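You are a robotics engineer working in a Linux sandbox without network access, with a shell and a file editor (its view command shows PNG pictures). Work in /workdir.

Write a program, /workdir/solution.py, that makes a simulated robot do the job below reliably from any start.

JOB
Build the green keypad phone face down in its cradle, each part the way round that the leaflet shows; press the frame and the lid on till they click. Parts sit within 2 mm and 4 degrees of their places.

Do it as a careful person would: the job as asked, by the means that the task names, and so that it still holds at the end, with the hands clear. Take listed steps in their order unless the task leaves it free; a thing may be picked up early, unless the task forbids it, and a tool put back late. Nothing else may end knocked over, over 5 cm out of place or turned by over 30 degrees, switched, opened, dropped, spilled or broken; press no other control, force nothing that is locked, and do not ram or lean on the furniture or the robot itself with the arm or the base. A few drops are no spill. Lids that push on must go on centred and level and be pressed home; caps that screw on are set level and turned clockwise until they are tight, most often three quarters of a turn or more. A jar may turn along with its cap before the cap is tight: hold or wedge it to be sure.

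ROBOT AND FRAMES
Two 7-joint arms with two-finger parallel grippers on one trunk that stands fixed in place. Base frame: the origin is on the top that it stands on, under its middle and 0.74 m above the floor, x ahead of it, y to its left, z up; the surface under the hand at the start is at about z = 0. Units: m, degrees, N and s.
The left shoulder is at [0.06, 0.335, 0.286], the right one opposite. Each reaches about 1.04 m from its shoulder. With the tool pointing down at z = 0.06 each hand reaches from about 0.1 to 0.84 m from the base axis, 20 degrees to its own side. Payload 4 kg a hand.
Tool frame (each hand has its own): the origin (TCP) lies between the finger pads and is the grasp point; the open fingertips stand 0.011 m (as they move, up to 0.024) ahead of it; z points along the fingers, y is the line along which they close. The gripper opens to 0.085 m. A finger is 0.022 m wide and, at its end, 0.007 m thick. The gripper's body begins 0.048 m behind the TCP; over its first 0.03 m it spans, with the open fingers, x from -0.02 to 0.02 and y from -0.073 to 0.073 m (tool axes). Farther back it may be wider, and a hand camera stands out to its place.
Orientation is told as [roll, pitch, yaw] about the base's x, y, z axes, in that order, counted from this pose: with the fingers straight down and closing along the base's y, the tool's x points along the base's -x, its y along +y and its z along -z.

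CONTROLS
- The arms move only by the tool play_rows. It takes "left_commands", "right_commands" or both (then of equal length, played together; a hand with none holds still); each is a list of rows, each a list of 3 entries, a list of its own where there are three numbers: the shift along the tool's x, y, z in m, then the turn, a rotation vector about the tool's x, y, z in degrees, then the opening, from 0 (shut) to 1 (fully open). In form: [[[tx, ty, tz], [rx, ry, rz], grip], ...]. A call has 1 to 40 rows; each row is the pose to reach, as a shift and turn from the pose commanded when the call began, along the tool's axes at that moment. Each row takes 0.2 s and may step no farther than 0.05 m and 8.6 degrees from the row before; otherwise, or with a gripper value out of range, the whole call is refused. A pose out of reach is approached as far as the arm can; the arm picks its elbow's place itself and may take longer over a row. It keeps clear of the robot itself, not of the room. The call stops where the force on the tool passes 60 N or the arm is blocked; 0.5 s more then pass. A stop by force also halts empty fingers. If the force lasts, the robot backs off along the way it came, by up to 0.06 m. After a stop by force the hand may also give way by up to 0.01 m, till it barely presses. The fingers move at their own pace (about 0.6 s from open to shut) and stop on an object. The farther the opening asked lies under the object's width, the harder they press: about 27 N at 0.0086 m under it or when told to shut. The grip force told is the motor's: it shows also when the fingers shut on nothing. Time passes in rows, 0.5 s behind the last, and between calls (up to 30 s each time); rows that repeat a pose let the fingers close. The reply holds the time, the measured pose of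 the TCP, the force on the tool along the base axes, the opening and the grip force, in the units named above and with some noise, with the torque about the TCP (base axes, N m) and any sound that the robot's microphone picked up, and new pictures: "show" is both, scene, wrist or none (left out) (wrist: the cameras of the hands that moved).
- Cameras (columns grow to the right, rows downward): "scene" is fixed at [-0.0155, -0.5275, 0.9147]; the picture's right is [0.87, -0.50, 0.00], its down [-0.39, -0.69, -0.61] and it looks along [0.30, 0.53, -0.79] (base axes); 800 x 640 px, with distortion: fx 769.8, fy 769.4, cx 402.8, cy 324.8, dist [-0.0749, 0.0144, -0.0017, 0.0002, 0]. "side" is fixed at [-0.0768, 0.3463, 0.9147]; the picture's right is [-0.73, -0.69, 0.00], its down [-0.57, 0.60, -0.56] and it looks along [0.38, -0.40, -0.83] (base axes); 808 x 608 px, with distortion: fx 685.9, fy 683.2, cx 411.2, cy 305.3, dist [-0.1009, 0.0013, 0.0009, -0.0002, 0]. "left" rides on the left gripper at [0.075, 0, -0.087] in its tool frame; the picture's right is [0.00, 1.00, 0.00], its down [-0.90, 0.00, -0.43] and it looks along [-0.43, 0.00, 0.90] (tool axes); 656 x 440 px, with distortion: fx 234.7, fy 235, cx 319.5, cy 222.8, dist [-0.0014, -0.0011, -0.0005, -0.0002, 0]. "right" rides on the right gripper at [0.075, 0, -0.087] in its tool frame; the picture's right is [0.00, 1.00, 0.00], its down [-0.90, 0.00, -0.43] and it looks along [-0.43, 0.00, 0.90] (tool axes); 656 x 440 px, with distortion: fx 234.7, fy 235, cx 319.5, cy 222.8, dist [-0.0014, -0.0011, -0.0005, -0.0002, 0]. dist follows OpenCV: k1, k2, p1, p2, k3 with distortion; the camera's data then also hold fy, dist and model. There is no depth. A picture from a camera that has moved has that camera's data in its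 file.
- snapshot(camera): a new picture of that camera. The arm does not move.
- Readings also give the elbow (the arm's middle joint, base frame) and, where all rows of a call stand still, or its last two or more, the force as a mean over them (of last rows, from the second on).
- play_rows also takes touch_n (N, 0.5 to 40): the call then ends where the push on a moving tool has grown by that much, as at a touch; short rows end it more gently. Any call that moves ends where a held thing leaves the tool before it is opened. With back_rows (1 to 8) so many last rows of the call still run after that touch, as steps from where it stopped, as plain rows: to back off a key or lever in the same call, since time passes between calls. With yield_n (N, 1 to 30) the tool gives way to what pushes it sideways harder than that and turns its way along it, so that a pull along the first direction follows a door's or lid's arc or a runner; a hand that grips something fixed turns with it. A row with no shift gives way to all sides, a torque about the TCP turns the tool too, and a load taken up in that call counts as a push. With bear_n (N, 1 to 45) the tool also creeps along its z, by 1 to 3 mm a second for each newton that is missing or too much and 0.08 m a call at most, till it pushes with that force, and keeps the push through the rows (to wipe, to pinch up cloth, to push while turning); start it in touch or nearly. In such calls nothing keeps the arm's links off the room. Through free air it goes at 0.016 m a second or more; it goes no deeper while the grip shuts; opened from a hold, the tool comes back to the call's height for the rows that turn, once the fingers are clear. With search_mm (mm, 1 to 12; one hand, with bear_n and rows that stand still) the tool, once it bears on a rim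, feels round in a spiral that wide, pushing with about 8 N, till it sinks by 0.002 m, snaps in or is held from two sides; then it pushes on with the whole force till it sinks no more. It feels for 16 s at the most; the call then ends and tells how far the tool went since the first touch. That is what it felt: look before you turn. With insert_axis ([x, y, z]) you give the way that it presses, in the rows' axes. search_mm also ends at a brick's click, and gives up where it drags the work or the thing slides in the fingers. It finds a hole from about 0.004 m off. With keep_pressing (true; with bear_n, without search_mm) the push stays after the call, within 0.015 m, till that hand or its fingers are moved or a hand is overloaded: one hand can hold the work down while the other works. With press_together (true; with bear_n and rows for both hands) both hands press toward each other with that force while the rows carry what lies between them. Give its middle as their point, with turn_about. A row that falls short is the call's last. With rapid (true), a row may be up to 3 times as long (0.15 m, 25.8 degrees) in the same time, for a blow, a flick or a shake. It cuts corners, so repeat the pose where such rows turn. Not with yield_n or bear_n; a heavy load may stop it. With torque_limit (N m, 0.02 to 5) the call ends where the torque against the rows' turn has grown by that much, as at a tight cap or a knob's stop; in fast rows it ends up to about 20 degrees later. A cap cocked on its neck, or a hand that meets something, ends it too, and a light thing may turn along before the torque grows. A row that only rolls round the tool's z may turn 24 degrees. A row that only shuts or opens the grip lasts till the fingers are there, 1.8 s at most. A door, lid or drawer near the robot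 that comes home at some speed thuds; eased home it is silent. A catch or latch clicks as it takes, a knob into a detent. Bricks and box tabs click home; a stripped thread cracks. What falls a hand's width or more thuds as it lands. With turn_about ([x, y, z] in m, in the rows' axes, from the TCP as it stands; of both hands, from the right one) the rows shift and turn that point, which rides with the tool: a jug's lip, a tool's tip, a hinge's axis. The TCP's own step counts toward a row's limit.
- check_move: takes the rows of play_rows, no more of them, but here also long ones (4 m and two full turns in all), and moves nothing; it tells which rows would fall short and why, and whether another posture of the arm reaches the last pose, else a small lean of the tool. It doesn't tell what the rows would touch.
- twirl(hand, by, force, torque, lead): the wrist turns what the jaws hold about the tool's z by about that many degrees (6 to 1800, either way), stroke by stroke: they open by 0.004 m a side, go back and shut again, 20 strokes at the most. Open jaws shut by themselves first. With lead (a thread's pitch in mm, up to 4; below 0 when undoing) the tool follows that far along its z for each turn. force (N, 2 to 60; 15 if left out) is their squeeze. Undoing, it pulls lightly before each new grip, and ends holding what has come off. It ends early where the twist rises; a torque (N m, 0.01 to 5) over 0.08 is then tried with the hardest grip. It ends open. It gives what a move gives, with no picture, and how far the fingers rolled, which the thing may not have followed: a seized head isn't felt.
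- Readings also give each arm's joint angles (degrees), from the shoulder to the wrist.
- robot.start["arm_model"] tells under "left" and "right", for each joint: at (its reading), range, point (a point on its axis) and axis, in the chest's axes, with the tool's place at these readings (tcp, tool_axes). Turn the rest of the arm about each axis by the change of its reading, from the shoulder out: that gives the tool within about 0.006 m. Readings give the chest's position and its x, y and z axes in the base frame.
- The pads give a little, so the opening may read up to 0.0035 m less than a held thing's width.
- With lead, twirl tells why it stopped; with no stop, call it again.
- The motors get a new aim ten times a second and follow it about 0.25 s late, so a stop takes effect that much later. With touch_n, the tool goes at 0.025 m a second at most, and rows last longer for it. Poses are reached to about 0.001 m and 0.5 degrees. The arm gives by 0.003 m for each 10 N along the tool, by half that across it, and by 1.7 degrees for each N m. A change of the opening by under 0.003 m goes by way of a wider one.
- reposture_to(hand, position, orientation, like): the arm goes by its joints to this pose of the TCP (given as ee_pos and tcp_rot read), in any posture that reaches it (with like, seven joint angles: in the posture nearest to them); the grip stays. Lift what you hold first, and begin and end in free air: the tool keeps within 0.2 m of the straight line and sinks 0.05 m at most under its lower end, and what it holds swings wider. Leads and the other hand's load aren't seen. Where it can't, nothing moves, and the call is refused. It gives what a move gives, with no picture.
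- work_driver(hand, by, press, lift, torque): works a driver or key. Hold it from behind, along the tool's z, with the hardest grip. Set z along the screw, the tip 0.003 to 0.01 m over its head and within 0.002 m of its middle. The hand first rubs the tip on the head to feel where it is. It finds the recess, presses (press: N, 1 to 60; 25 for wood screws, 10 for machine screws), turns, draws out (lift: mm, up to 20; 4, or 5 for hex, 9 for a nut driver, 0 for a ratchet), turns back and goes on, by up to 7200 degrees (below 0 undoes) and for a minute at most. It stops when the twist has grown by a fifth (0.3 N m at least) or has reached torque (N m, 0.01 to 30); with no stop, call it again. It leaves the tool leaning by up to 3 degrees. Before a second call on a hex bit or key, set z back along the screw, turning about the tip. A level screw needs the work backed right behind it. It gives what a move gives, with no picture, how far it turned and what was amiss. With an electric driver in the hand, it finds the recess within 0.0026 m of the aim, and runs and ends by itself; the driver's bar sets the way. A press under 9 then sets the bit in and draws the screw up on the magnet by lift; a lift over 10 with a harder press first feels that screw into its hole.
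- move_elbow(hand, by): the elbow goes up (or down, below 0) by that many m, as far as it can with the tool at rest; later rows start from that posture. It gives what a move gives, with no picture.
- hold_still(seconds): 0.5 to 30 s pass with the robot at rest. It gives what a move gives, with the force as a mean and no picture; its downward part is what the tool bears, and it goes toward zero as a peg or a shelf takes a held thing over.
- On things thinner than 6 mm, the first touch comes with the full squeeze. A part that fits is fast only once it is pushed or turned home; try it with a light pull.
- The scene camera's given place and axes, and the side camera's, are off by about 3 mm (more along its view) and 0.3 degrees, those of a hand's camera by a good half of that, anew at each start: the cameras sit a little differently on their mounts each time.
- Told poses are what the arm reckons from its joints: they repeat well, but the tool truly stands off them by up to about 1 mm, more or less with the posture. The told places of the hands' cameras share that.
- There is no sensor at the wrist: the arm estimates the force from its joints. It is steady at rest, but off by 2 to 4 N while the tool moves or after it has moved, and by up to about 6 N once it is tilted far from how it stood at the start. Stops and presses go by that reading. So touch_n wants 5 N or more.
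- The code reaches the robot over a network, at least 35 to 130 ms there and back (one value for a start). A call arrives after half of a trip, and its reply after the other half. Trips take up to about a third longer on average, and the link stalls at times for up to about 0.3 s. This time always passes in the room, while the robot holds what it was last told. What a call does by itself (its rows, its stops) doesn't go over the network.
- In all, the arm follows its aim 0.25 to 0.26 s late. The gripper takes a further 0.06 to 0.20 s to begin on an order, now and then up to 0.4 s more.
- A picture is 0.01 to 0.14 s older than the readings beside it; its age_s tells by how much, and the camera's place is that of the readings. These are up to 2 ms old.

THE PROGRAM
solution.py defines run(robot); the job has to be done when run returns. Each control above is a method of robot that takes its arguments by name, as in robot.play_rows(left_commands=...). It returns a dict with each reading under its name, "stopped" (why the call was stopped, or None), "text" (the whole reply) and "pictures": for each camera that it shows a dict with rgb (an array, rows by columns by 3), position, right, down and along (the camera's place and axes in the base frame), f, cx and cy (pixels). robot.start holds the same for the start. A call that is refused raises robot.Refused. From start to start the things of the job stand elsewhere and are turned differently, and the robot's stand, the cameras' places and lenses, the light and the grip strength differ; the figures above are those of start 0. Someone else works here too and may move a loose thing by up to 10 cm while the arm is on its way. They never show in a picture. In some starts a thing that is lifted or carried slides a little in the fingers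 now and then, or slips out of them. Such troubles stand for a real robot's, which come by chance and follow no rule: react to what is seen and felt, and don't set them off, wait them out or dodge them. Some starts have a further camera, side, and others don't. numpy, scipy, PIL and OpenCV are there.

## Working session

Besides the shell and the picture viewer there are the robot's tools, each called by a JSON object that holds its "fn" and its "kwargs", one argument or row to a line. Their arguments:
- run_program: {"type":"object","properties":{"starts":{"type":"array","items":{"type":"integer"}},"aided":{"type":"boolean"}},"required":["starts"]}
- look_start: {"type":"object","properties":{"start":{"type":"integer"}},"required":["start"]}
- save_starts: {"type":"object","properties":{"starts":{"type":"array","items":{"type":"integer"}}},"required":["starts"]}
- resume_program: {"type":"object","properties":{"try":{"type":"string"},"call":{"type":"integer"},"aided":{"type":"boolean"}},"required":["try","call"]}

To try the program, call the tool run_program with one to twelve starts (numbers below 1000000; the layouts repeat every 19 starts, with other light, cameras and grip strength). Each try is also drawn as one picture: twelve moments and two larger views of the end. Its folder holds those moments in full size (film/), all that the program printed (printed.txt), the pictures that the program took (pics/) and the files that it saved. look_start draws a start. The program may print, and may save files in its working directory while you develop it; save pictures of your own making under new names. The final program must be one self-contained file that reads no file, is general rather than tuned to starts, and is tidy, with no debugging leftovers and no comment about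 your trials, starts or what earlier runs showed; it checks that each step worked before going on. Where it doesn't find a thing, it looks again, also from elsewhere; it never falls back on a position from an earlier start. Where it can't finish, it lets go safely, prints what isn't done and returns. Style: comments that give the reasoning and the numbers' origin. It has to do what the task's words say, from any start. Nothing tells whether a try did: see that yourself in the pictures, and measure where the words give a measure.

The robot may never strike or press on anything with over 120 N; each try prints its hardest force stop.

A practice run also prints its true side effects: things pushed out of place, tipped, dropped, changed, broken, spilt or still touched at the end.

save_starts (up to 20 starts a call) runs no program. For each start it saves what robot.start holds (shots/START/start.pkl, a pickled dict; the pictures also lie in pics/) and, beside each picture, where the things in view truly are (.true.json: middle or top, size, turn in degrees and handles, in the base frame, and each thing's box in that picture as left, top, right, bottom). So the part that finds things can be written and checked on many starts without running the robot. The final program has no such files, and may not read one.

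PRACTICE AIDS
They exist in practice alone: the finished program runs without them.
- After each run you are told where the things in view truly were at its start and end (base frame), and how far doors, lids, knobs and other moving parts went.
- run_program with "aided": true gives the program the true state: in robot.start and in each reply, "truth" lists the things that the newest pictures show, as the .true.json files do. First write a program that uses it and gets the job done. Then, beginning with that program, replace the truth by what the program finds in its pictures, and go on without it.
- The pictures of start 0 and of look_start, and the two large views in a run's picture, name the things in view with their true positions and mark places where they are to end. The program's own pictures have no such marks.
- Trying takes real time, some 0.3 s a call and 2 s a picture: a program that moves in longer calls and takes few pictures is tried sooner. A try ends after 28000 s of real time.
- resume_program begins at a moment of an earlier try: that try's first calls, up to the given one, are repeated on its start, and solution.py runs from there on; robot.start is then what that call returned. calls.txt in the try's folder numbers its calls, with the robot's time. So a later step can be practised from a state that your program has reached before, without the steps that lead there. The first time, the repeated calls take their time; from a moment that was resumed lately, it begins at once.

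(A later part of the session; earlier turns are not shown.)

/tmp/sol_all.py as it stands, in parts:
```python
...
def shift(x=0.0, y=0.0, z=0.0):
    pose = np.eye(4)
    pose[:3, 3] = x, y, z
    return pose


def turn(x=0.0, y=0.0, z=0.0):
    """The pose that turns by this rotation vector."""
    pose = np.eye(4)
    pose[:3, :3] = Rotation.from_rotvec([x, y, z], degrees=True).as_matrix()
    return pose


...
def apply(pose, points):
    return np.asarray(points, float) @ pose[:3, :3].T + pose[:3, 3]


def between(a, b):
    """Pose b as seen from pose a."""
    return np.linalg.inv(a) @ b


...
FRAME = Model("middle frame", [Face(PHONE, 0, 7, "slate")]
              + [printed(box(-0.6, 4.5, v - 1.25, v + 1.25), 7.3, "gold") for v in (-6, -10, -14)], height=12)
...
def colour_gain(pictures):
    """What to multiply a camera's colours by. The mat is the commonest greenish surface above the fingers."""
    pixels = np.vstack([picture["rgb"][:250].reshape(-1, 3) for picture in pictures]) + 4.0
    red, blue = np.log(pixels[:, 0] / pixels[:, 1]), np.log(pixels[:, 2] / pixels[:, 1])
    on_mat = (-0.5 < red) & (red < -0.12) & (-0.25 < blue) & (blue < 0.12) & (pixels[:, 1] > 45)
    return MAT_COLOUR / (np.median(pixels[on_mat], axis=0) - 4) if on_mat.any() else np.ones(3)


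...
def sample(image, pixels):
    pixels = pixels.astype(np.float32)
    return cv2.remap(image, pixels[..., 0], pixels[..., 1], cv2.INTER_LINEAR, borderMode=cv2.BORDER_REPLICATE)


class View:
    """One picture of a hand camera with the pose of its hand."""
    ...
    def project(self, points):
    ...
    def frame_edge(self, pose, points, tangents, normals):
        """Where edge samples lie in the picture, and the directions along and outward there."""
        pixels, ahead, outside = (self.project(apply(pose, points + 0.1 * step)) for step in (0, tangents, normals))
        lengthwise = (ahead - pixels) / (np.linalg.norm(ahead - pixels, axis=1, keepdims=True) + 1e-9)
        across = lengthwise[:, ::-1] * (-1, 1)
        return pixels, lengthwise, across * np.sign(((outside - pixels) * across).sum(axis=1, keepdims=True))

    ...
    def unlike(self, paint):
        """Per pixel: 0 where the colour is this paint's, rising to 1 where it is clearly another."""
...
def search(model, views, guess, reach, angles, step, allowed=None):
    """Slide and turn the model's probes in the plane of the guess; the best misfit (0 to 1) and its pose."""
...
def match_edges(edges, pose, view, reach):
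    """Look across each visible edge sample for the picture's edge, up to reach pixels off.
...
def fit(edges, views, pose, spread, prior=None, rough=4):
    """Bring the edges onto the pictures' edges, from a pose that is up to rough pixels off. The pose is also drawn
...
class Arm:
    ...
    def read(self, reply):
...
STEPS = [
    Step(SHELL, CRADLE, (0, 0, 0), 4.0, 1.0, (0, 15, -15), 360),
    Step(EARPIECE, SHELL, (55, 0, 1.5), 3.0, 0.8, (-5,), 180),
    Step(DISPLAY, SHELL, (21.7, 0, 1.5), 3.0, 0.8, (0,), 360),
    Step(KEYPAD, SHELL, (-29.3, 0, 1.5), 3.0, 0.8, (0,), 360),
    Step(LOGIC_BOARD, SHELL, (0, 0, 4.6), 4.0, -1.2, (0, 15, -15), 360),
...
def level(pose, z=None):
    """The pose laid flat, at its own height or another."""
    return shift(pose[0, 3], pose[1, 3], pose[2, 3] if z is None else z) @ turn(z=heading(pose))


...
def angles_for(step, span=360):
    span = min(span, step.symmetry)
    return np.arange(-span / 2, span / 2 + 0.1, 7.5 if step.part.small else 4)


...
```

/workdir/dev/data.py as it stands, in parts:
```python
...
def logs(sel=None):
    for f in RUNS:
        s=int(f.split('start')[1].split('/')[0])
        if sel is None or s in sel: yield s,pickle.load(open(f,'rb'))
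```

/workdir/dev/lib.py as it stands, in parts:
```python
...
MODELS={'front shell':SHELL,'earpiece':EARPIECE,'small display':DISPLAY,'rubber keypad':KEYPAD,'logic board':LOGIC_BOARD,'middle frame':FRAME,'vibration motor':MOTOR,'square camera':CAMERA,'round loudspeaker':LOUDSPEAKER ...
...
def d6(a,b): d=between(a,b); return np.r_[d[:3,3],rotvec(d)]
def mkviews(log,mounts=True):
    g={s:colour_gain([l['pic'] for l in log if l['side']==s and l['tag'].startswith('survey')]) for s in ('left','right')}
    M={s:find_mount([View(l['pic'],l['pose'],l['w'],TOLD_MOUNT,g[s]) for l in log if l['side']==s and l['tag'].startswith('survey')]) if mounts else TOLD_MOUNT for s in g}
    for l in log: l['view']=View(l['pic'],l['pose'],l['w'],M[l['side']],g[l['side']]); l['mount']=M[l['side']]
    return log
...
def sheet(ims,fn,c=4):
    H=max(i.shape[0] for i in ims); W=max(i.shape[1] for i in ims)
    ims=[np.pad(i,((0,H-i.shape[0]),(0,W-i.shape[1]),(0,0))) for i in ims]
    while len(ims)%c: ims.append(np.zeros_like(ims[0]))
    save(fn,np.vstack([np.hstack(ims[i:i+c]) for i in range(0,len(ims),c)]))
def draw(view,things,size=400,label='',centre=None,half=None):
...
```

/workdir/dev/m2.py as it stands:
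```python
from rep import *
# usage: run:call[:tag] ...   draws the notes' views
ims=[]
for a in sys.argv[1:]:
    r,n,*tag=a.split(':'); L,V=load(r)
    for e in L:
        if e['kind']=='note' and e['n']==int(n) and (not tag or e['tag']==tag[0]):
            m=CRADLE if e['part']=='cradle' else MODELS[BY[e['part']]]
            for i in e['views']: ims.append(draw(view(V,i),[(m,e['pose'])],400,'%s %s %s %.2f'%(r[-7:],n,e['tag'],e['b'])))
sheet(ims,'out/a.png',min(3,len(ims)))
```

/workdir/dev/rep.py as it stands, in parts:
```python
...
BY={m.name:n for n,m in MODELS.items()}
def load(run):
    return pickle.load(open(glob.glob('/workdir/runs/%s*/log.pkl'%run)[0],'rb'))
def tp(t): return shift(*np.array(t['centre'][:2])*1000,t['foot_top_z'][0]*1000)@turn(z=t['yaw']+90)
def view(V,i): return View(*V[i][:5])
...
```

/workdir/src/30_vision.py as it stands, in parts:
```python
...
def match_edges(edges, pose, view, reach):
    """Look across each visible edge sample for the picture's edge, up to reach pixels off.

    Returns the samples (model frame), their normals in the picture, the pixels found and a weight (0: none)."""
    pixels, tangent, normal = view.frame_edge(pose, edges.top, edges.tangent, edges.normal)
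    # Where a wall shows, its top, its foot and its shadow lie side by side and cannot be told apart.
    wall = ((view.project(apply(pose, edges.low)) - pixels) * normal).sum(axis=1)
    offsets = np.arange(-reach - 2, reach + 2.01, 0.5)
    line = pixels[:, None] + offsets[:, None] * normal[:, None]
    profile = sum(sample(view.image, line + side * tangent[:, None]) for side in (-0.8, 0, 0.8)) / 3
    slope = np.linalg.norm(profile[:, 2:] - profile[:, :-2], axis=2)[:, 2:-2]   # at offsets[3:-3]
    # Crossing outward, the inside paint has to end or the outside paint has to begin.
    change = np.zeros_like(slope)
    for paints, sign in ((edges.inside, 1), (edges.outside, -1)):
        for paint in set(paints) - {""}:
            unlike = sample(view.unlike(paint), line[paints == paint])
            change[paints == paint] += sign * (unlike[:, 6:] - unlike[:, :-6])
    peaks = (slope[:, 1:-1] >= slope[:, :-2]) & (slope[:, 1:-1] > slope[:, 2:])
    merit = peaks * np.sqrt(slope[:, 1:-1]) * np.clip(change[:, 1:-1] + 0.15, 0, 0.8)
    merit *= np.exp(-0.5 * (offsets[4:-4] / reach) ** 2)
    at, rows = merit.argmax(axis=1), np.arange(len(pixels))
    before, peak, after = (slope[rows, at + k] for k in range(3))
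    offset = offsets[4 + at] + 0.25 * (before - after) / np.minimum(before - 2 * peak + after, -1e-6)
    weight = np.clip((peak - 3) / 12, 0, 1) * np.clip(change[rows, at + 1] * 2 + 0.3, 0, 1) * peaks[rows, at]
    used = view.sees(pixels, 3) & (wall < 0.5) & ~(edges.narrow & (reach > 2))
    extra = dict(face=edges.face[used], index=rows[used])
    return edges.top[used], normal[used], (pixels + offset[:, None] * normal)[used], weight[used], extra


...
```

View /workdir/out/a.png

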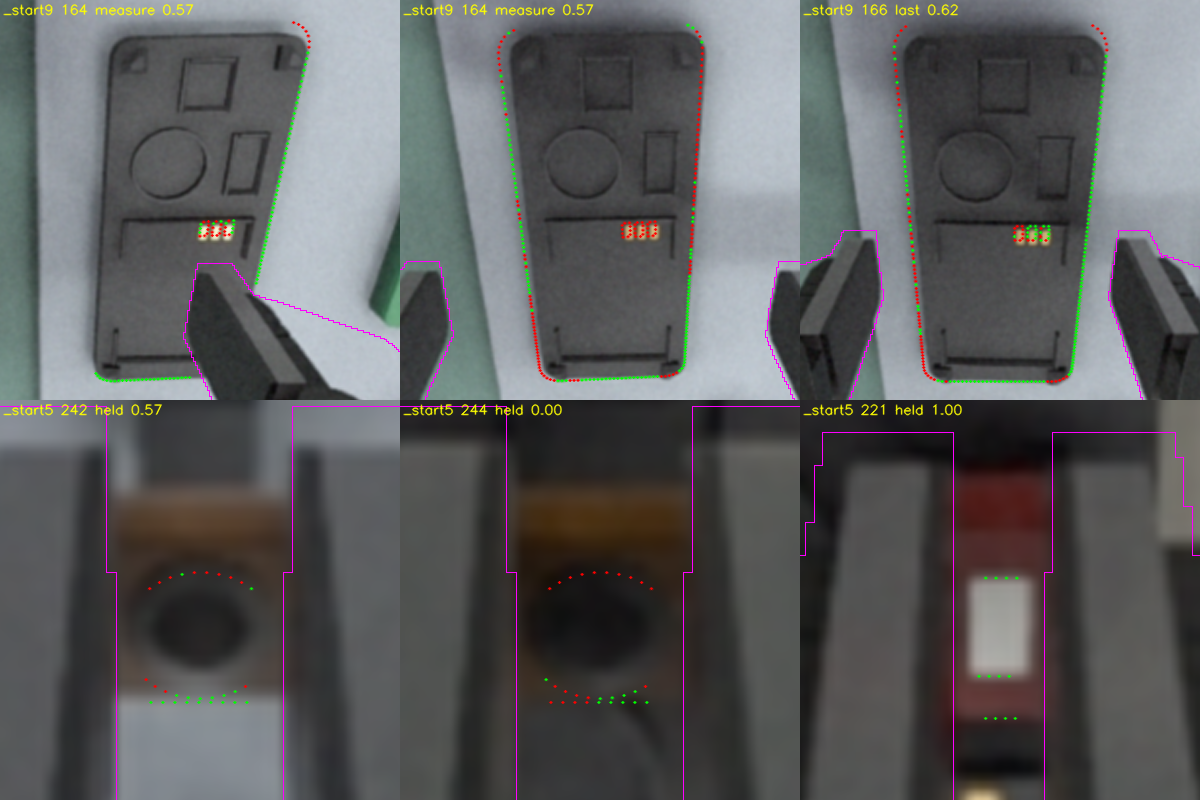

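```bash
cd /workdir && cat > dev/m3.py <<'E'
from rep import *
for r,n in (('013_start9',164),('013_start5',163),('013_start9',28)):
    L,V=load(r); e=[e for e in L if e['kind']=='note' and e['n']==n and e['tag']=='measure'][0]
    m=MODELS[BY[e['part']]]; vs=[view(V,i) for i in e['views']]; T=tp(e['truth'][BY[e['part']]])
    for z in (0,4,8,12,15,19):
        t0=time.time(); c,p=search(m,vs,level(T,z)@shift(3,2)@turn(z=1.3),16,np.arange(-22,23,4),1.5); t1=time.time()
        q,s=fit(m.edges,vs,p,(5,5,5,4,4,5),rough=8); t2=time.time()
        q2,s2=fit(m.edges,vs,q,(5,5,5,4,4,5),rough=6)
        print(z,'%.2f'%c,d6(T,p),'%.2f'%s,d6(T,q),'%.2f'%s2,d6(T,q2),'%.2f %.2f'%(t1-t0,t2-t1))
E
python dev/m3.py
```

```text
0 0.36 [-7.4 -2.7 -8.0 0.0 0.0 7.3] 0.64 [0.1 0.9 2.3 0.6 -1.8 1.2] 0.60 [1.6 1.2 3.0 1.0 -1.1 1.0] 0.01 0.03
4 0.27 [-3.0 0.4 -4.0 0.0 0.0 -0.7] 0.60 [1.5 1.2 3.0 0.9 -1.1 1.0] 0.60 [1.5 1.2 3.0 1.0 -1.1 1.0] 0.00 0.03
8 0.27 [0.0 1.9 0.0 0.0 0.0 -0.7] 0.60 [1.6 1.2 3.0 0.9 -1.1 1.0] 0.59 [1.5 1.2 3.0 1.0 -1.1 1.0] 0.00 0.03
12 0.25 [3.0 0.5 4.0 0.0 0.0 -0.7] 0.60 [1.6 1.2 3.0 0.9 -1.1 1.0] 0.61 [1.6 1.2 3.0 1.0 -1.1 1.0] 0.00 0.03
15 0.24 [4.5 0.5 7.0 0.0 0.0 -0.7] 0.61 [1.6 1.2 3.0 1.0 -1.1 1.0] 0.60 [1.6 1.2 3.0 1.0 -1.1 1.0] 0.00 0.03
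19 0.28 [6.0 2.1 11.0 0.0 0.0 -0.7] 0.61 [1.6 1.2 3.0 1.0 -1.1 0.9] 0.60 [1.6 1.2 3.0 1.0 -1.1 0.9] 0.00 0.03
0 0.33 [0.1 -1.1 -8.0 0.0 0.0 -16.7] 0.19 [1.7 0.9 -5.4 -8.3 1.9 -7.8] 0.51 [2.3 1.9 1.8 1.2 -1.0 -0.5] 0.01 0.03
4 0.27 [-1.4 -1.1 -4.0 0.0 0.0 3.3] 0.66 [1.3 0.9 0.5 0.0 -0.9 1.2] 0.65 [1.2 0.8 0.4 0.1 -0.9 1.2] 0.00 0.03
8 0.22 [0.0 0.4 0.0 0.0 0.0 3.3] 0.66 [1.3 0.9 0.5 0.0 -0.9 1.3] 0.65 [1.3 0.9 0.6 0.0 -0.9 1.3] 0.00 0.03
12 0.21 [3.0 0.5 4.0 0.0 0.0 3.3] 0.65 [1.3 0.9 0.6 0.0 -0.9 1.3] 0.65 [1.2 0.8 0.5 0.1 -0.9 1.2] 0.00 0.03
15 0.22 [4.5 0.5 7.0 0.0 0.0 -0.7] 0.66 [1.2 0.9 0.5 0.1 -0.9 1.2] 0.66 [1.2 0.8 0.5 0.1 -0.9 1.2] 0.00 0.03
19 0.26 [7.4 5.1 11.0 0.0 0.0 -0.7] 0.66 [1.5 1.1 0.8 0.1 -1.0 1.2] 0.65 [1.2 0.8 0.4 0.1 -0.9 1.2] 0.00 0.03
0 0.28 [-1.5 0.4 -15.0 0.0 0.0 -0.7] 0.83 [0.6 0.3 1.0 0.6 -0.7 -0.5] 0.86 [0.6 0.3 1.2 1.2 -0.3 -0.6] 0.01 0.04
4 0.22 [-3.0 0.4 -11.0 0.0 0.0 -0.7] 0.85 [0.6 0.3 1.1 1.2 -0.3 -0.5] 0.86 [0.6 0.3 1.2 1.2 -0.3 -0.6] 0.00 0.04
8 0.12 [-1.5 1.9 -7.0 0.0 0.0 -0.7] 0.85 [0.6 0.3 1.1 1.1 -0.4 -0.5] 0.86 [0.6 0.3 1.2 1.2 -0.3 -0.6] 0.00 0.04
12 0.02 [-1.5 1.9 -3.0 0.0 0.0 -0.7] 0.86 [0.6 0.3 1.2 1.2 -0.4 -0.6] 0.86 [0.6 0.3 1.2 1.2 -0.3 -0.6] 0.00 0.04
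15 0.02 [0.0 0.4 0.0 0.0 0.0 -0.7] 0.86 [0.6 0.3 1.2 1.2 -0.3 -0.6] 0.86 [0.6 0.3 1.2 1.2 -0.4 -0.6] 0.00 0.04
19 0.05 [1.5 0.5 4.0 0.0 0.0 -0.7] 0.85 [0.6 0.3 1.2 1.2 -0.3 -0.6] 0.86 [0.6 0.3 1.2 1.2 -0.3 -0.6] 0.01 0.04
```

```bash
cd /workdir && rm -f out/a.png && cat > dev/m4.py <<'E'
from rep import *
ims=[]
for r,n in (('013_start9',164),('013_start5',163)):
    L,V=load(r); e=[e for e in L if e['kind']=='note' and e['n']==n and e['tag']=='measure'][0]
    m=MODELS[BY[e['part']]]; vs=[view(V,i) for i in e['views']]; T=tp(e['truth'][BY[e['part']]])
    for v in vs:
        q,s=fit(m.edges,[v],T,(5,5,0.01,0.01,0.01,5),rough=6); print(d6(T,q),s, between(T,v.camera)[:3,3])
        q2,s=fit(m.edges,[v],T,(5,5,5,4,4,5),rough=6); print('  free',d6(T,q2),s)
        ims.append(draw(v,[(m,q)],600,'%.2f'%s))
sheet(ims,'out/a.png',2)
E
python dev/m4.py
```

```text
[-0.6 -0.3 0.0 0.0 0.0 0.1] 0.8407079646017699 [76.8 50.1 138.2]
  free [0.2 0.2 1.2 0.8 -0.5 0.4] 0.8771929824561403
[-0.1 0.1 0.0 0.0 0.0 0.1] 0.9565217391304348 [78.1 -0.4 136.9]
  free [3.3 1.1 5.0 -1.0 -1.7 0.4] 0.7304347826086957
[1.4 0.8 -0.0 0.0 -0.0 0.3] 0.9826086956521739 [74.5 48.5 137.5]
  free [0.9 0.5 -0.5 0.8 -0.3 0.2] 1.0
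[1.3 -0.0 -0.0 -0.0 -0.0 0.2] 0.9051724137931034 [74.7 -2.1 138.0]
  free [2.1 0.8 3.4 -0.8 -2.8 0.5] 0.6391304347826087
```

View /workdir/out/a.png

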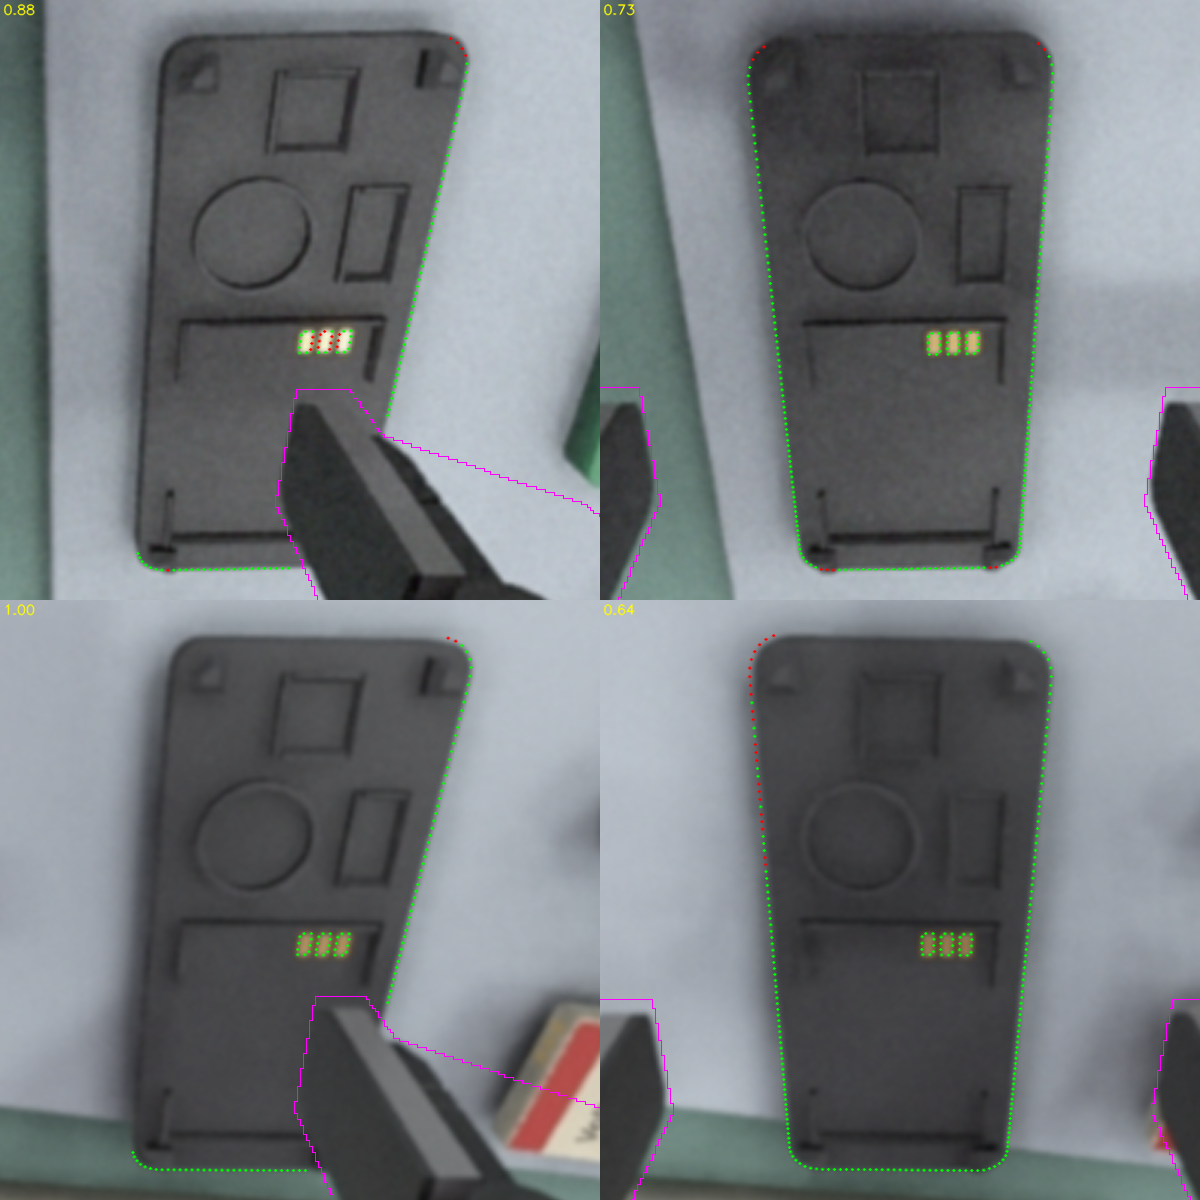

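```bash
cd /workdir && cat dev/data.py && cat > dev/n1.py <<'E'
from rep import *
import os
# collects stereo pairs (view args + truth) once
if not os.path.exists('/tmp/pairs.pkl') or 'new' in sys.argv:
    P=[]
    for s,log in logs():
        mkviews(log); tags={l['tag']:l for l in log}
        g={sd:colour_gain([l['pic'] for l in log if l['side']==sd and l['tag'].startswith('survey')]) for sd in ('left','right')}
        for n in MODELS:
            if n+'/side' in tags:
                ls=[tags[n+k] for k in ('/side','')]
                if n in ls[1]['truth']: P.append((s,n,[(l['pic'],l['pose'],l['w'],l['mount'],g[l['side']]) for l in ls],ls[1]['truth'][n]))
    for f in sorted(glob.glob('/workdir/runs/0[1-9]*/log.pkl')):
        if int(f.split('/')[-2][:3])<13: continue
        L,V=pickle.load(open(f,'rb'))
        for e in L:
            if e['kind']=='note' and e['tag']=='measure' and len(e['views'])==2 and BY[e['part']] in e['truth']:
                P.append((f.split('/')[-2],BY[e['part']],[V[i][:5] for i in e['views']],e['truth'][BY[e['part']]]))
    pickle.dump(P,open('/tmp/pairs.pkl','wb'))
P=pickle.load(open('/tmp/pairs.pkl','rb'))
R=collections.defaultdict(list); rng=np.random.default_rng(0)
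for s,n,va,t in P:
    m=MODELS[n]; vs=[View(*a) for a in va]; T=shift(*np.array(t['centre'][:2])*1000,(t['centre'][2]-t['size'][2]/2)*1000 if t.get('tilt') else t['foot_top_z'][0]*1000)@turn(z=t['yaw']+90)
    st=next(x for x in STEPS if x.part is m)
    c,p=min((search(m,vs,level(T,z)@shift(*rng.normal(0,2,2))@turn(z=1.3),16,angles_for(st,45),0.7 if m.small else 1.5) for z in (0,4,8,12,15,19)),key=lambda f:f[0])
    tl=0.3 if m.small else 4
    q,sup=fit(m.edges,vs,p,(5,5,5,tl,tl,5 if st.symmetry else .01),rough=4 if m.small else 8)
    d=d6(T,q)
    if t.get('tilt'): d[2:5]=0
    if not st.symmetry: d[5]=0
    if c<0.4: R[n].append(np.r_[d,sup])
    if (sup<0.7 or abs(d[:3]).max()>2.2) and 'v' in sys.argv: print(s,n,'%.2f %.2f'%(c,sup),d,t.get('tilt'))
for n,a in R.items(): a=np.array(a); print('%-18s'%n,len(a),'mean',a[:,:6].mean(0),'sd',a[:,:6].std(0),'sup %.2f min %.2f'%(a[:,6].mean(),a[:,6].min()))
E
python dev/n1.py v
```

```text
import pickle, glob, numpy as np
RUNS=sorted(glob.glob('/workdir/runs/007_*/log.pkl')+glob.glob('/workdir/runs/009_*/log.pkl'))
def logs(sel=None):
    for f in RUNS:
        s=int(f.split('start')[1].split('/')[0])
        if sel is None or s in sel: yield s,pickle.load(open(f,'rb'))
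1 logic board 0.11 0.93 [1.0 1.4 2.6 0.4 -0.3 -0.4] 0
15 vibration motor 0.01 1.00 [1.4 -0.1 2.7 0.0 -0.1 -0.5] 0
18 front shell 0.04 0.73 [1.2 0.9 2.3 3.5 -1.6 0.4] 0
9 middle frame 0.23 0.65 [0.8 1.3 1.8 1.9 -1.7 1.4] 0
9 square camera 0.04 0.69 [0.7 1.4 -3.5 -0.0 -0.0 2.1] 0
013_start5 middle frame 0.21 0.65 [1.2 0.8 0.5 0.0 -0.9 1.2] 0
013_start9 middle frame 0.22 0.59 [1.6 1.2 3.0 0.9 -1.1 1.0] 0
front shell        16 mean [0.5 -0.0 0.7 0.8 -0.5 -0.1] sd [0.4 0.5 0.7 0.9 0.4 0.3] sup 0.82 min 0.71
earpiece           16 mean [0.4 0.2 0.3 0.0 0.0 -0.3] sd [0.6 0.6 0.6 0.0 0.1 0.7] sup 0.95 min 0.77
small display      15 mean [0.4 0.1 0.0 0.3 0.3 -0.1] sd [0.5 0.5 0.7 0.6 0.5 0.5] sup 0.96 min 0.89
rubber keypad      14 mean [0.5 0.3 0.1 -0.0 -0.1 -0.1] sd [0.6 0.5 0.7 0.1 0.4 0.3] sup 1.00 min 0.98
logic board        15 mean [0.5 0.1 0.0 0.0 -0.0 -0.3] sd [0.5 0.6 0.8 0.3 0.2 0.3] sup 0.95 min 0.89
middle frame       15 mean [0.9 0.2 0.4 0.1 -0.3 0.2] sd [0.5 0.7 0.9 0.7 0.5 0.6] sup 0.89 min 0.59
vibration motor    13 mean [0.3 0.3 0.4 0.0 -0.1 -0.3] sd [0.7 0.5 1.0 0.0 0.1 0.3] sup 0.97 min 0.82
square camera      14 mean [0.4 0.2 0.1 -0.0 0.0 0.2] sd [0.9 0.5 1.2 0.0 0.1 1.1] sup 0.86 min 0.69
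round loudspeaker  13 mean [0.5 0.1 -0.1 0.0 -0.1 0.0] sd [0.5 0.4 0.6 0.0 0.1 0.0] sup 0.89 min 0.78
slim battery       13 mean [-0.2 0.0 0.3 -0.6 0.6 0.1] sd [0.7 0.6 0.4 0.7 0.9 0.4] sup 0.95 min 0.90
battery lid        13 mean [0.0 0.3 -0.3 -0.0 -0.1 -0.1] sd [0.5 0.7 0.6 0.4 0.3 0.3] sup 0.97 min 0.94
```

```bash
cd /workdir && cp src/30_vision.py /tmp/v0.py && for v in "0.75 0.15" "1.0 0.15" "0.5 0.35" "1.0 0.3"; do set -- $v; sed "s/merit = peaks \* np.sqrt(slope\[:, 1:-1\]) \* np.clip(change\[:, 1:-1\] + 0.15, 0, 0.8)/merit = peaks * slope[:, 1:-1] ** $1 * np.clip(change[:, 1:-1] + $2, 0, 0.8)/" /tmp/v0.py > src/30_vision.py; echo "== $v"; python dev/n1.py | cut -c1-10,50-200; done; cp /tmp/v0.py src/30_vision.py
```

```text
== 0.75 0.15
front shel -0.1] sd [0.4 0.5 0.7 0.9 0.4 0.3] sup 0.81 min 0.70
earpiece  0.3] sd [0.6 0.6 0.6 0.0 0.1 0.7] sup 0.95 min 0.77
small disp0.2] sd [0.5 0.5 0.7 0.6 0.5 0.5] sup 0.96 min 0.90
rubber key -0.1] sd [0.6 0.5 0.7 0.1 0.4 0.3] sup 1.00 min 0.98
logic boar-0.3] sd [0.5 0.6 0.8 0.3 0.2 0.3] sup 0.95 min 0.89
middle fra0.2] sd [0.5 0.6 0.9 0.7 0.5 0.6] sup 0.89 min 0.59
vibration -0.3] sd [0.7 0.5 1.0 0.0 0.1 0.3] sup 0.97 min 0.82
square cam0.2] sd [0.9 0.5 1.2 0.0 0.1 1.1] sup 0.86 min 0.69
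round loud 0.0] sd [0.5 0.4 0.6 0.0 0.1 0.0] sup 0.89 min 0.74
slim batte 0.1] sd [0.8 0.6 0.4 0.7 0.9 0.4] sup 0.95 min 0.90
battery li1 -0.1] sd [0.5 0.7 0.6 0.4 0.3 0.3] sup 0.97 min 0.94
== 1.0 0.15
front shel -0.1] sd [0.4 0.5 0.7 0.9 0.4 0.3] sup 0.80 min 0.70
earpiece  0.3] sd [0.6 0.6 0.6 0.0 0.1 0.7] sup 0.95 min 0.77
small disp0.2] sd [0.5 0.5 0.7 0.6 0.5 0.5] sup 0.96 min 0.89
rubber key -0.1] sd [0.6 0.5 0.7 0.1 0.4 0.3] sup 1.00 min 0.98
logic boar-0.3] sd [0.5 0.6 0.8 0.3 0.2 0.3] sup 0.95 min 0.89
middle fra0.2] sd [0.5 0.6 0.8 0.6 0.4 0.5] sup 0.90 min 0.66
vibration -0.3] sd [0.7 0.5 1.0 0.0 0.1 0.3] sup 0.97 min 0.82
square cam0.2] sd [0.9 0.5 1.2 0.0 0.1 1.1] sup 0.86 min 0.69
round loud 0.0] sd [0.5 0.4 0.6 0.0 0.1 0.0] sup 0.89 min 0.74
slim batte 0.1] sd [0.8 0.6 0.4 0.8 0.9 0.4] sup 0.95 min 0.90
battery li1 -0.1] sd [0.5 0.7 0.6 0.4 0.3 0.3] sup 0.97 min 0.94
== 0.5 0.35
front shel -0.1] sd [0.4 0.5 0.7 0.9 0.4 0.3] sup 0.82 min 0.71
earpiece  0.3] sd [0.6 0.6 0.5 0.0 0.1 0.7] sup 0.95 min 0.78
small disp0.2] sd [0.5 0.5 0.7 0.6 0.5 0.5] sup 0.96 min 0.90
rubber key -0.1] sd [0.6 0.5 0.7 0.1 0.4 0.3] sup 1.00 min 0.98
logic boar-0.3] sd [0.5 0.6 0.8 0.3 0.2 0.3] sup 0.95 min 0.88
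middle fra0.2] sd [0.5 0.6 0.9 0.7 0.5 0.6] sup 0.89 min 0.61
vibration -0.3] sd [0.7 0.5 1.0 0.0 0.1 0.3] sup 0.97 min 0.82
square cam0.2] sd [0.9 0.5 1.2 0.0 0.1 1.1] sup 0.86 min 0.69
round loud 0.0] sd [0.5 0.4 0.6 0.0 0.1 0.0] sup 0.89 min 0.74
slim batte 0.1] sd [0.7 0.6 0.4 0.7 1.0 0.4] sup 0.95 min 0.90
battery li1 -0.1] sd [0.5 0.7 0.6 0.4 0.3 0.3] sup 0.97 min 0.94
== 1.0 0.3
front shel -0.1] sd [0.4 0.5 0.7 0.9 0.4 0.3] sup 0.80 min 0.70
earpiece  0.3] sd [0.6 0.6 0.6 0.0 0.1 0.7] sup 0.95 min 0.77
small disp0.2] sd [0.5 0.5 0.7 0.6 0.5 0.5] sup 0.96 min 0.90
rubber key -0.1] sd [0.6 0.5 0.7 0.1 0.4 0.3] sup 1.00 min 0.98
logic boar-0.3] sd [0.5 0.6 0.8 0.3 0.2 0.3] sup 0.95 min 0.88
middle fra0.2] sd [0.5 0.6 0.7 0.6 0.4 0.5] sup 0.90 min 0.65
vibration -0.3] sd [0.7 0.5 1.0 0.0 0.1 0.3] sup 0.97 min 0.82
square cam0.2] sd [0.9 0.5 1.2 0.0 0.1 1.0] sup 0.86 min 0.69
round loud 0.0] sd [0.5 0.4 0.6 0.0 0.1 0.0] sup 0.88 min 0.74
slim batte 0.1] sd [0.7 0.6 0.4 0.7 1.0 0.4] sup 0.95 min 0.90
battery li1 -0.1] sd [0.5 0.7 0.6 0.4 0.3 0.3] sup 0.97 min 0.94
```

```bash
cd /workdir && cat > dev/m5.py <<'E'
from rep import *
L,V=load('013_start9'); e=[e for e in L if e['kind']=='note' and e['n']==164 and e['tag']=='measure'][0]
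m=FRAME; v=view(V,e['views'][1]); T=tp(e['truth']['middle frame'])
for reach in (6,2):
    P,N,F,W,_=match_edges(m.edges,T,v,reach); off=((F-v.project(apply(T,P)))*N).sum(1)
    print(reach,[(int(p[0]),int(p[1]),round(float(o),1),round(float(w),1)) for p,o,w in list(zip(P,off,W))[::9]])
px,tg,nm=v.frame_edge(T,m.edges.top,m.edges.tangent,m.edges.normal)
for i in (20,50):
    line=px[i]+np.arange(-6,9)[:,None]*nm[i]; print(m.edges.top[i]); print(sample(v.image,line[None])[0].T.round()); print((sample(v.unlike('slate'),line[None])[0]*10).round())
E
python dev/m5.py
```

```text
6 [(61, 23, -5.3, 0.3), (49, 27, 5.7, 1.0), (36, 27, 4.3, 1.0), (22, 27, 3.7, 0.9), (8, 27, 4.5, 1.0), (-4, 27, 3.7, 1.0), (-18, 27, 3.4, 1.0), (-31, 27, 4.2, 1.0), (-45, 27, 3.2, 0.9), (-58, 26, 0.3, 1.0), (-63, 14, 0.1, 1.0), (-63, 1, 0.4, 1.0), (-63, -12, -0.0, 1.0), (-60, -25, 0.2, 1.0), (-47, -27, 0.1, 1.0), (-33, -27, 0.0, 1.0), (-20, -27, 0.0, 1.0), (-6, -27, -0.1, 1.0), (6, -27, -0.3, 1.0), (20, -27, -0.1, 1.0), (33, -27, -0.5, 1.0), (47, -27, -0.1, 1.0), (60, -25, 0.6, 1.0)]
2 [(61, 23, 0.8, 0.0), (49, 27, 0.4, 0.3), (36, 27, 0.1, 0.3), (22, 27, 0.4, 0.6), (8, 27, 0.4, 0.4), (-4, 27, 0.3, 0.4), (-18, 27, 0.4, 0.5), (-31, 27, 0.1, 0.3), (-45, 27, -0.1, 0.6), (-58, 26, 0.3, 1.0), (-63, 14, 0.1, 1.0), (-63, 1, 0.4, 1.0), (-63, -12, -0.0, 1.0), (-60, -25, 0.2, 1.0), (-47, -27, 0.1, 1.0), (-33, -27, 0.0, 1.0), (-20, -27, 0.0, 1.0), (-6, -27, -0.1, 1.0), (6, -27, -0.3, 1.0), (20, -27, -0.1, 1.0), (33, -27, -0.5, 1.0), (47, -27, -0.1, 1.0), (60, -25, 0.6, 1.0), (3, -7, -0.1, 1.0), (1, -11, -0.3, 0.7), (0, -15, 0.3, 1.0)]
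[36.1 27.0 7.0]
[[48.0 47.0 47.0 47.0 44.0 43.0 54.0 70.0 77.0 81.0 87.0 96.0 102.0 108.0 113.0]
 [47.0 46.0 46.0 46.0 45.0 45.0 56.0 72.0 80.0 85.0 92.0 101.0 108.0 114.0 120.0]
 [48.0 47.0 48.0 48.0 46.0 47.0 60.0 78.0 86.0 90.0 98.0 108.0 116.0 122.0 128.0]]
[0.0 0.0 0.0 0.0 0.0 0.0 0.0 0.0 0.0 0.0 1.0 4.0 5.0 6.0 7.0]
[-9.1 27.0 7.0]
[[48.0 48.0 47.0 47.0 48.0 50.0 60.0 73.0 81.0 87.0 94.0 100.0 105.0 110.0 114.0]
 [48.0 48.0 48.0 48.0 48.0 51.0 62.0 77.0 86.0 93.0 100.0 107.0 113.0 118.0 123.0]
 [51.0 51.0 49.0 48.0 48.0 53.0 66.0 82.0 92.0 98.0 106.0 113.0 120.0 125.0 129.0]]
[0.0 0.0 0.0 0.0 0.0 0.0 0.0 0.0 1.0 2.0 3.0 5.0 6.0 7.0 7.0]
```

```bash
cd /workdir && for v in "1.0 0.15" "1.0 0.3" "0.75 0.3"; do set -- $v; sed "s/merit = peaks \* np.sqrt(slope\[:, 1:-1\]) \* np.clip(change\[:, 1:-1\] + 0.15, 0, 0.8)/sharp = slope - cv2.erode(slope, np.ones((1, 9), np.uint8)); merit = peaks * sharp[:, 1:-1] ** $1 * np.clip(change[:, 1:-1] + $2, 0, 0.8)/" /tmp/v0.py > src/30_vision.py; echo "== $v"; python dev/n1.py v | sed 's/mean.*sd/sd/'; done; cp /tmp/v0.py src/30_vision.py
```

```text
== 1.0 0.15
1 logic board 0.11 0.93 [1.0 1.4 2.6 0.4 -0.3 -0.4] 0
15 vibration motor 0.01 1.00 [1.4 -0.1 2.7 0.0 -0.1 -0.5] 0
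18 front shell 0.04 0.71 [1.2 0.9 2.2 3.7 -1.5 0.4] 0
4 front shell 0.02 0.69 [0.6 -0.9 -0.6 1.3 0.1 0.0] 0
8 vibration motor 0.03 0.99 [2.2 0.6 1.3 -0.0 -0.1 -0.3] 0
9 square camera 0.04 0.69 [0.7 1.4 -3.5 -0.0 -0.0 2.1] 0
front shell        16 sd [0.4 0.5 0.7 1.0 0.4 0.3] sup 0.80 min 0.69
earpiece           16 sd [0.6 0.6 0.5 0.0 0.1 0.7] sup 0.95 min 0.77
small display      15 sd [0.5 0.5 0.7 0.6 0.5 0.5] sup 0.96 min 0.90
rubber keypad      14 sd [0.6 0.5 0.7 0.1 0.4 0.3] sup 1.00 min 0.98
logic board        15 sd [0.5 0.6 0.8 0.3 0.2 0.3] sup 0.95 min 0.88
middle frame       15 sd [0.6 0.5 0.6 0.5 0.2 0.3] sup 0.95 min 0.87
vibration motor    13 sd [0.7 0.5 1.0 0.0 0.1 0.4] sup 0.98 min 0.82
square camera      14 sd [0.9 0.5 1.2 0.0 0.1 1.1] sup 0.86 min 0.69
round loudspeaker  13 sd [0.5 0.4 0.6 0.0 0.1 0.0] sup 0.88 min 0.74
slim battery       13 sd [0.8 0.6 0.4 1.0 0.9 0.4] sup 0.95 min 0.90
battery lid        13 sd [0.5 0.7 0.6 0.3 0.3 0.3] sup 0.97 min 0.94
== 1.0 0.3
1 logic board 0.11 0.93 [1.0 1.4 2.6 0.4 -0.3 -0.4] 0
15 vibration motor 0.01 1.00 [1.4 -0.1 2.7 0.0 -0.1 -0.5] 0
4 front shell 0.02 0.69 [0.5 -0.9 -0.7 1.2 0.1 0.1] 0
8 vibration motor 0.03 0.99 [2.2 0.6 1.3 -0.0 -0.1 -0.3] 0
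9 square camera 0.04 0.69 [0.6 1.4 -3.5 -0.0 -0.0 2.1] 0
front shell        16 sd [0.4 0.5 0.7 1.0 0.4 0.3] sup 0.79 min 0.69
earpiece           16 sd [0.6 0.6 0.5 0.0 0.1 0.7] sup 0.95 min 0.77
small display      15 sd [0.5 0.5 0.7 0.6 0.5 0.5] sup 0.96 min 0.90
rubber keypad      14 sd [0.6 0.5 0.7 0.1 0.4 0.3] sup 1.00 min 0.98
logic board        15 sd [0.5 0.6 0.8 0.3 0.2 0.3] sup 0.95 min 0.89
middle frame       15 sd [0.6 0.5 0.6 0.5 0.2 0.3] sup 0.95 min 0.87
vibration motor    13 sd [0.7 0.5 1.0 0.0 0.1 0.4] sup 0.96 min 0.82
square camera      14 sd [0.9 0.5 1.2 0.0 0.1 1.0] sup 0.86 min 0.69
round loudspeaker  13 sd [0.5 0.4 0.6 0.0 0.1 0.0] sup 0.88 min 0.74
slim battery       13 sd [0.8 0.6 0.4 0.9 0.9 0.4] sup 0.96 min 0.91
battery lid        13 sd [0.5 0.7 0.6 0.3 0.3 0.3] sup 0.97 min 0.94
== 0.75 0.3
1 logic board 0.11 0.93 [1.0 1.4 2.6 0.4 -0.3 -0.4] 0
15 vibration motor 0.01 1.00 [1.4 -0.1 2.7 0.0 -0.1 -0.5] 0
4 front shell 0.02 0.69 [0.5 -0.9 -0.7 1.2 0.1 0.1] 0
9 square camera 0.04 0.69 [0.7 1.4 -3.5 -0.0 -0.0 2.1] 0
front shell        16 sd [0.4 0.5 0.7 1.0 0.4 0.3] sup 0.80 min 0.69
earpiece           16 sd [0.6 0.6 0.6 0.0 0.1 0.7] sup 0.95 min 0.77
small display      15 sd [0.5 0.5 0.7 0.6 0.5 0.5] sup 0.96 min 0.90
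rubber keypad      14 sd [0.6 0.5 0.7 0.1 0.4 0.3] sup 1.00 min 0.98
logic board        15 sd [0.5 0.6 0.8 0.3 0.2 0.3] sup 0.95 min 0.89
middle frame       15 sd [0.6 0.5 0.6 0.5 0.2 0.3] sup 0.95 min 0.87
vibration motor    13 sd [0.7 0.5 1.0 0.0 0.1 0.4] sup 0.97 min 0.82
square camera      14 sd [0.9 0.5 1.2 0.0 0.1 1.1] sup 0.86 min 0.69
round loudspeaker  13 sd [0.5 0.4 0.6 0.0 0.1 0.0] sup 0.88 min 0.74
slim battery       13 sd [0.8 0.6 0.4 0.9 0.9 0.4] sup 0.95 min 0.91
battery lid        13 sd [0.5 0.7 0.6 0.4 0.3 0.3] sup 0.97 min 0.94
```

```bash
cd /workdir && python - <<'E'
s=open('src/30_vision.py').read()
s=s.replace("""    merit = peaks * np.sqrt(slope[:, 1:-1]) * np.clip(change[:, 1:-1] + 0.15, 0, 0.8)
""","""    sharpness = slope - cv2.erode(slope, np.ones((1, 9), np.uint8))   # a shadow's rim is soft
    merit = peaks * sharpness[:, 1:-1] ** 0.75 * np.clip(change[:, 1:-1] + 0.3, 0, 0.8)
""")
open('src/30_vision.py','w').write(s)
E
rm -f out/a.png; sed -i 's/,400,/,int(__import__("os").environ.get("S",400)),/' dev/m2.py; S=600 python dev/m2.py 013_start5:48:seated 013_start9:50:seated 013_start0:49:seated 013_start9:28 013_start9:41:held
```

```text
(no output)
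```

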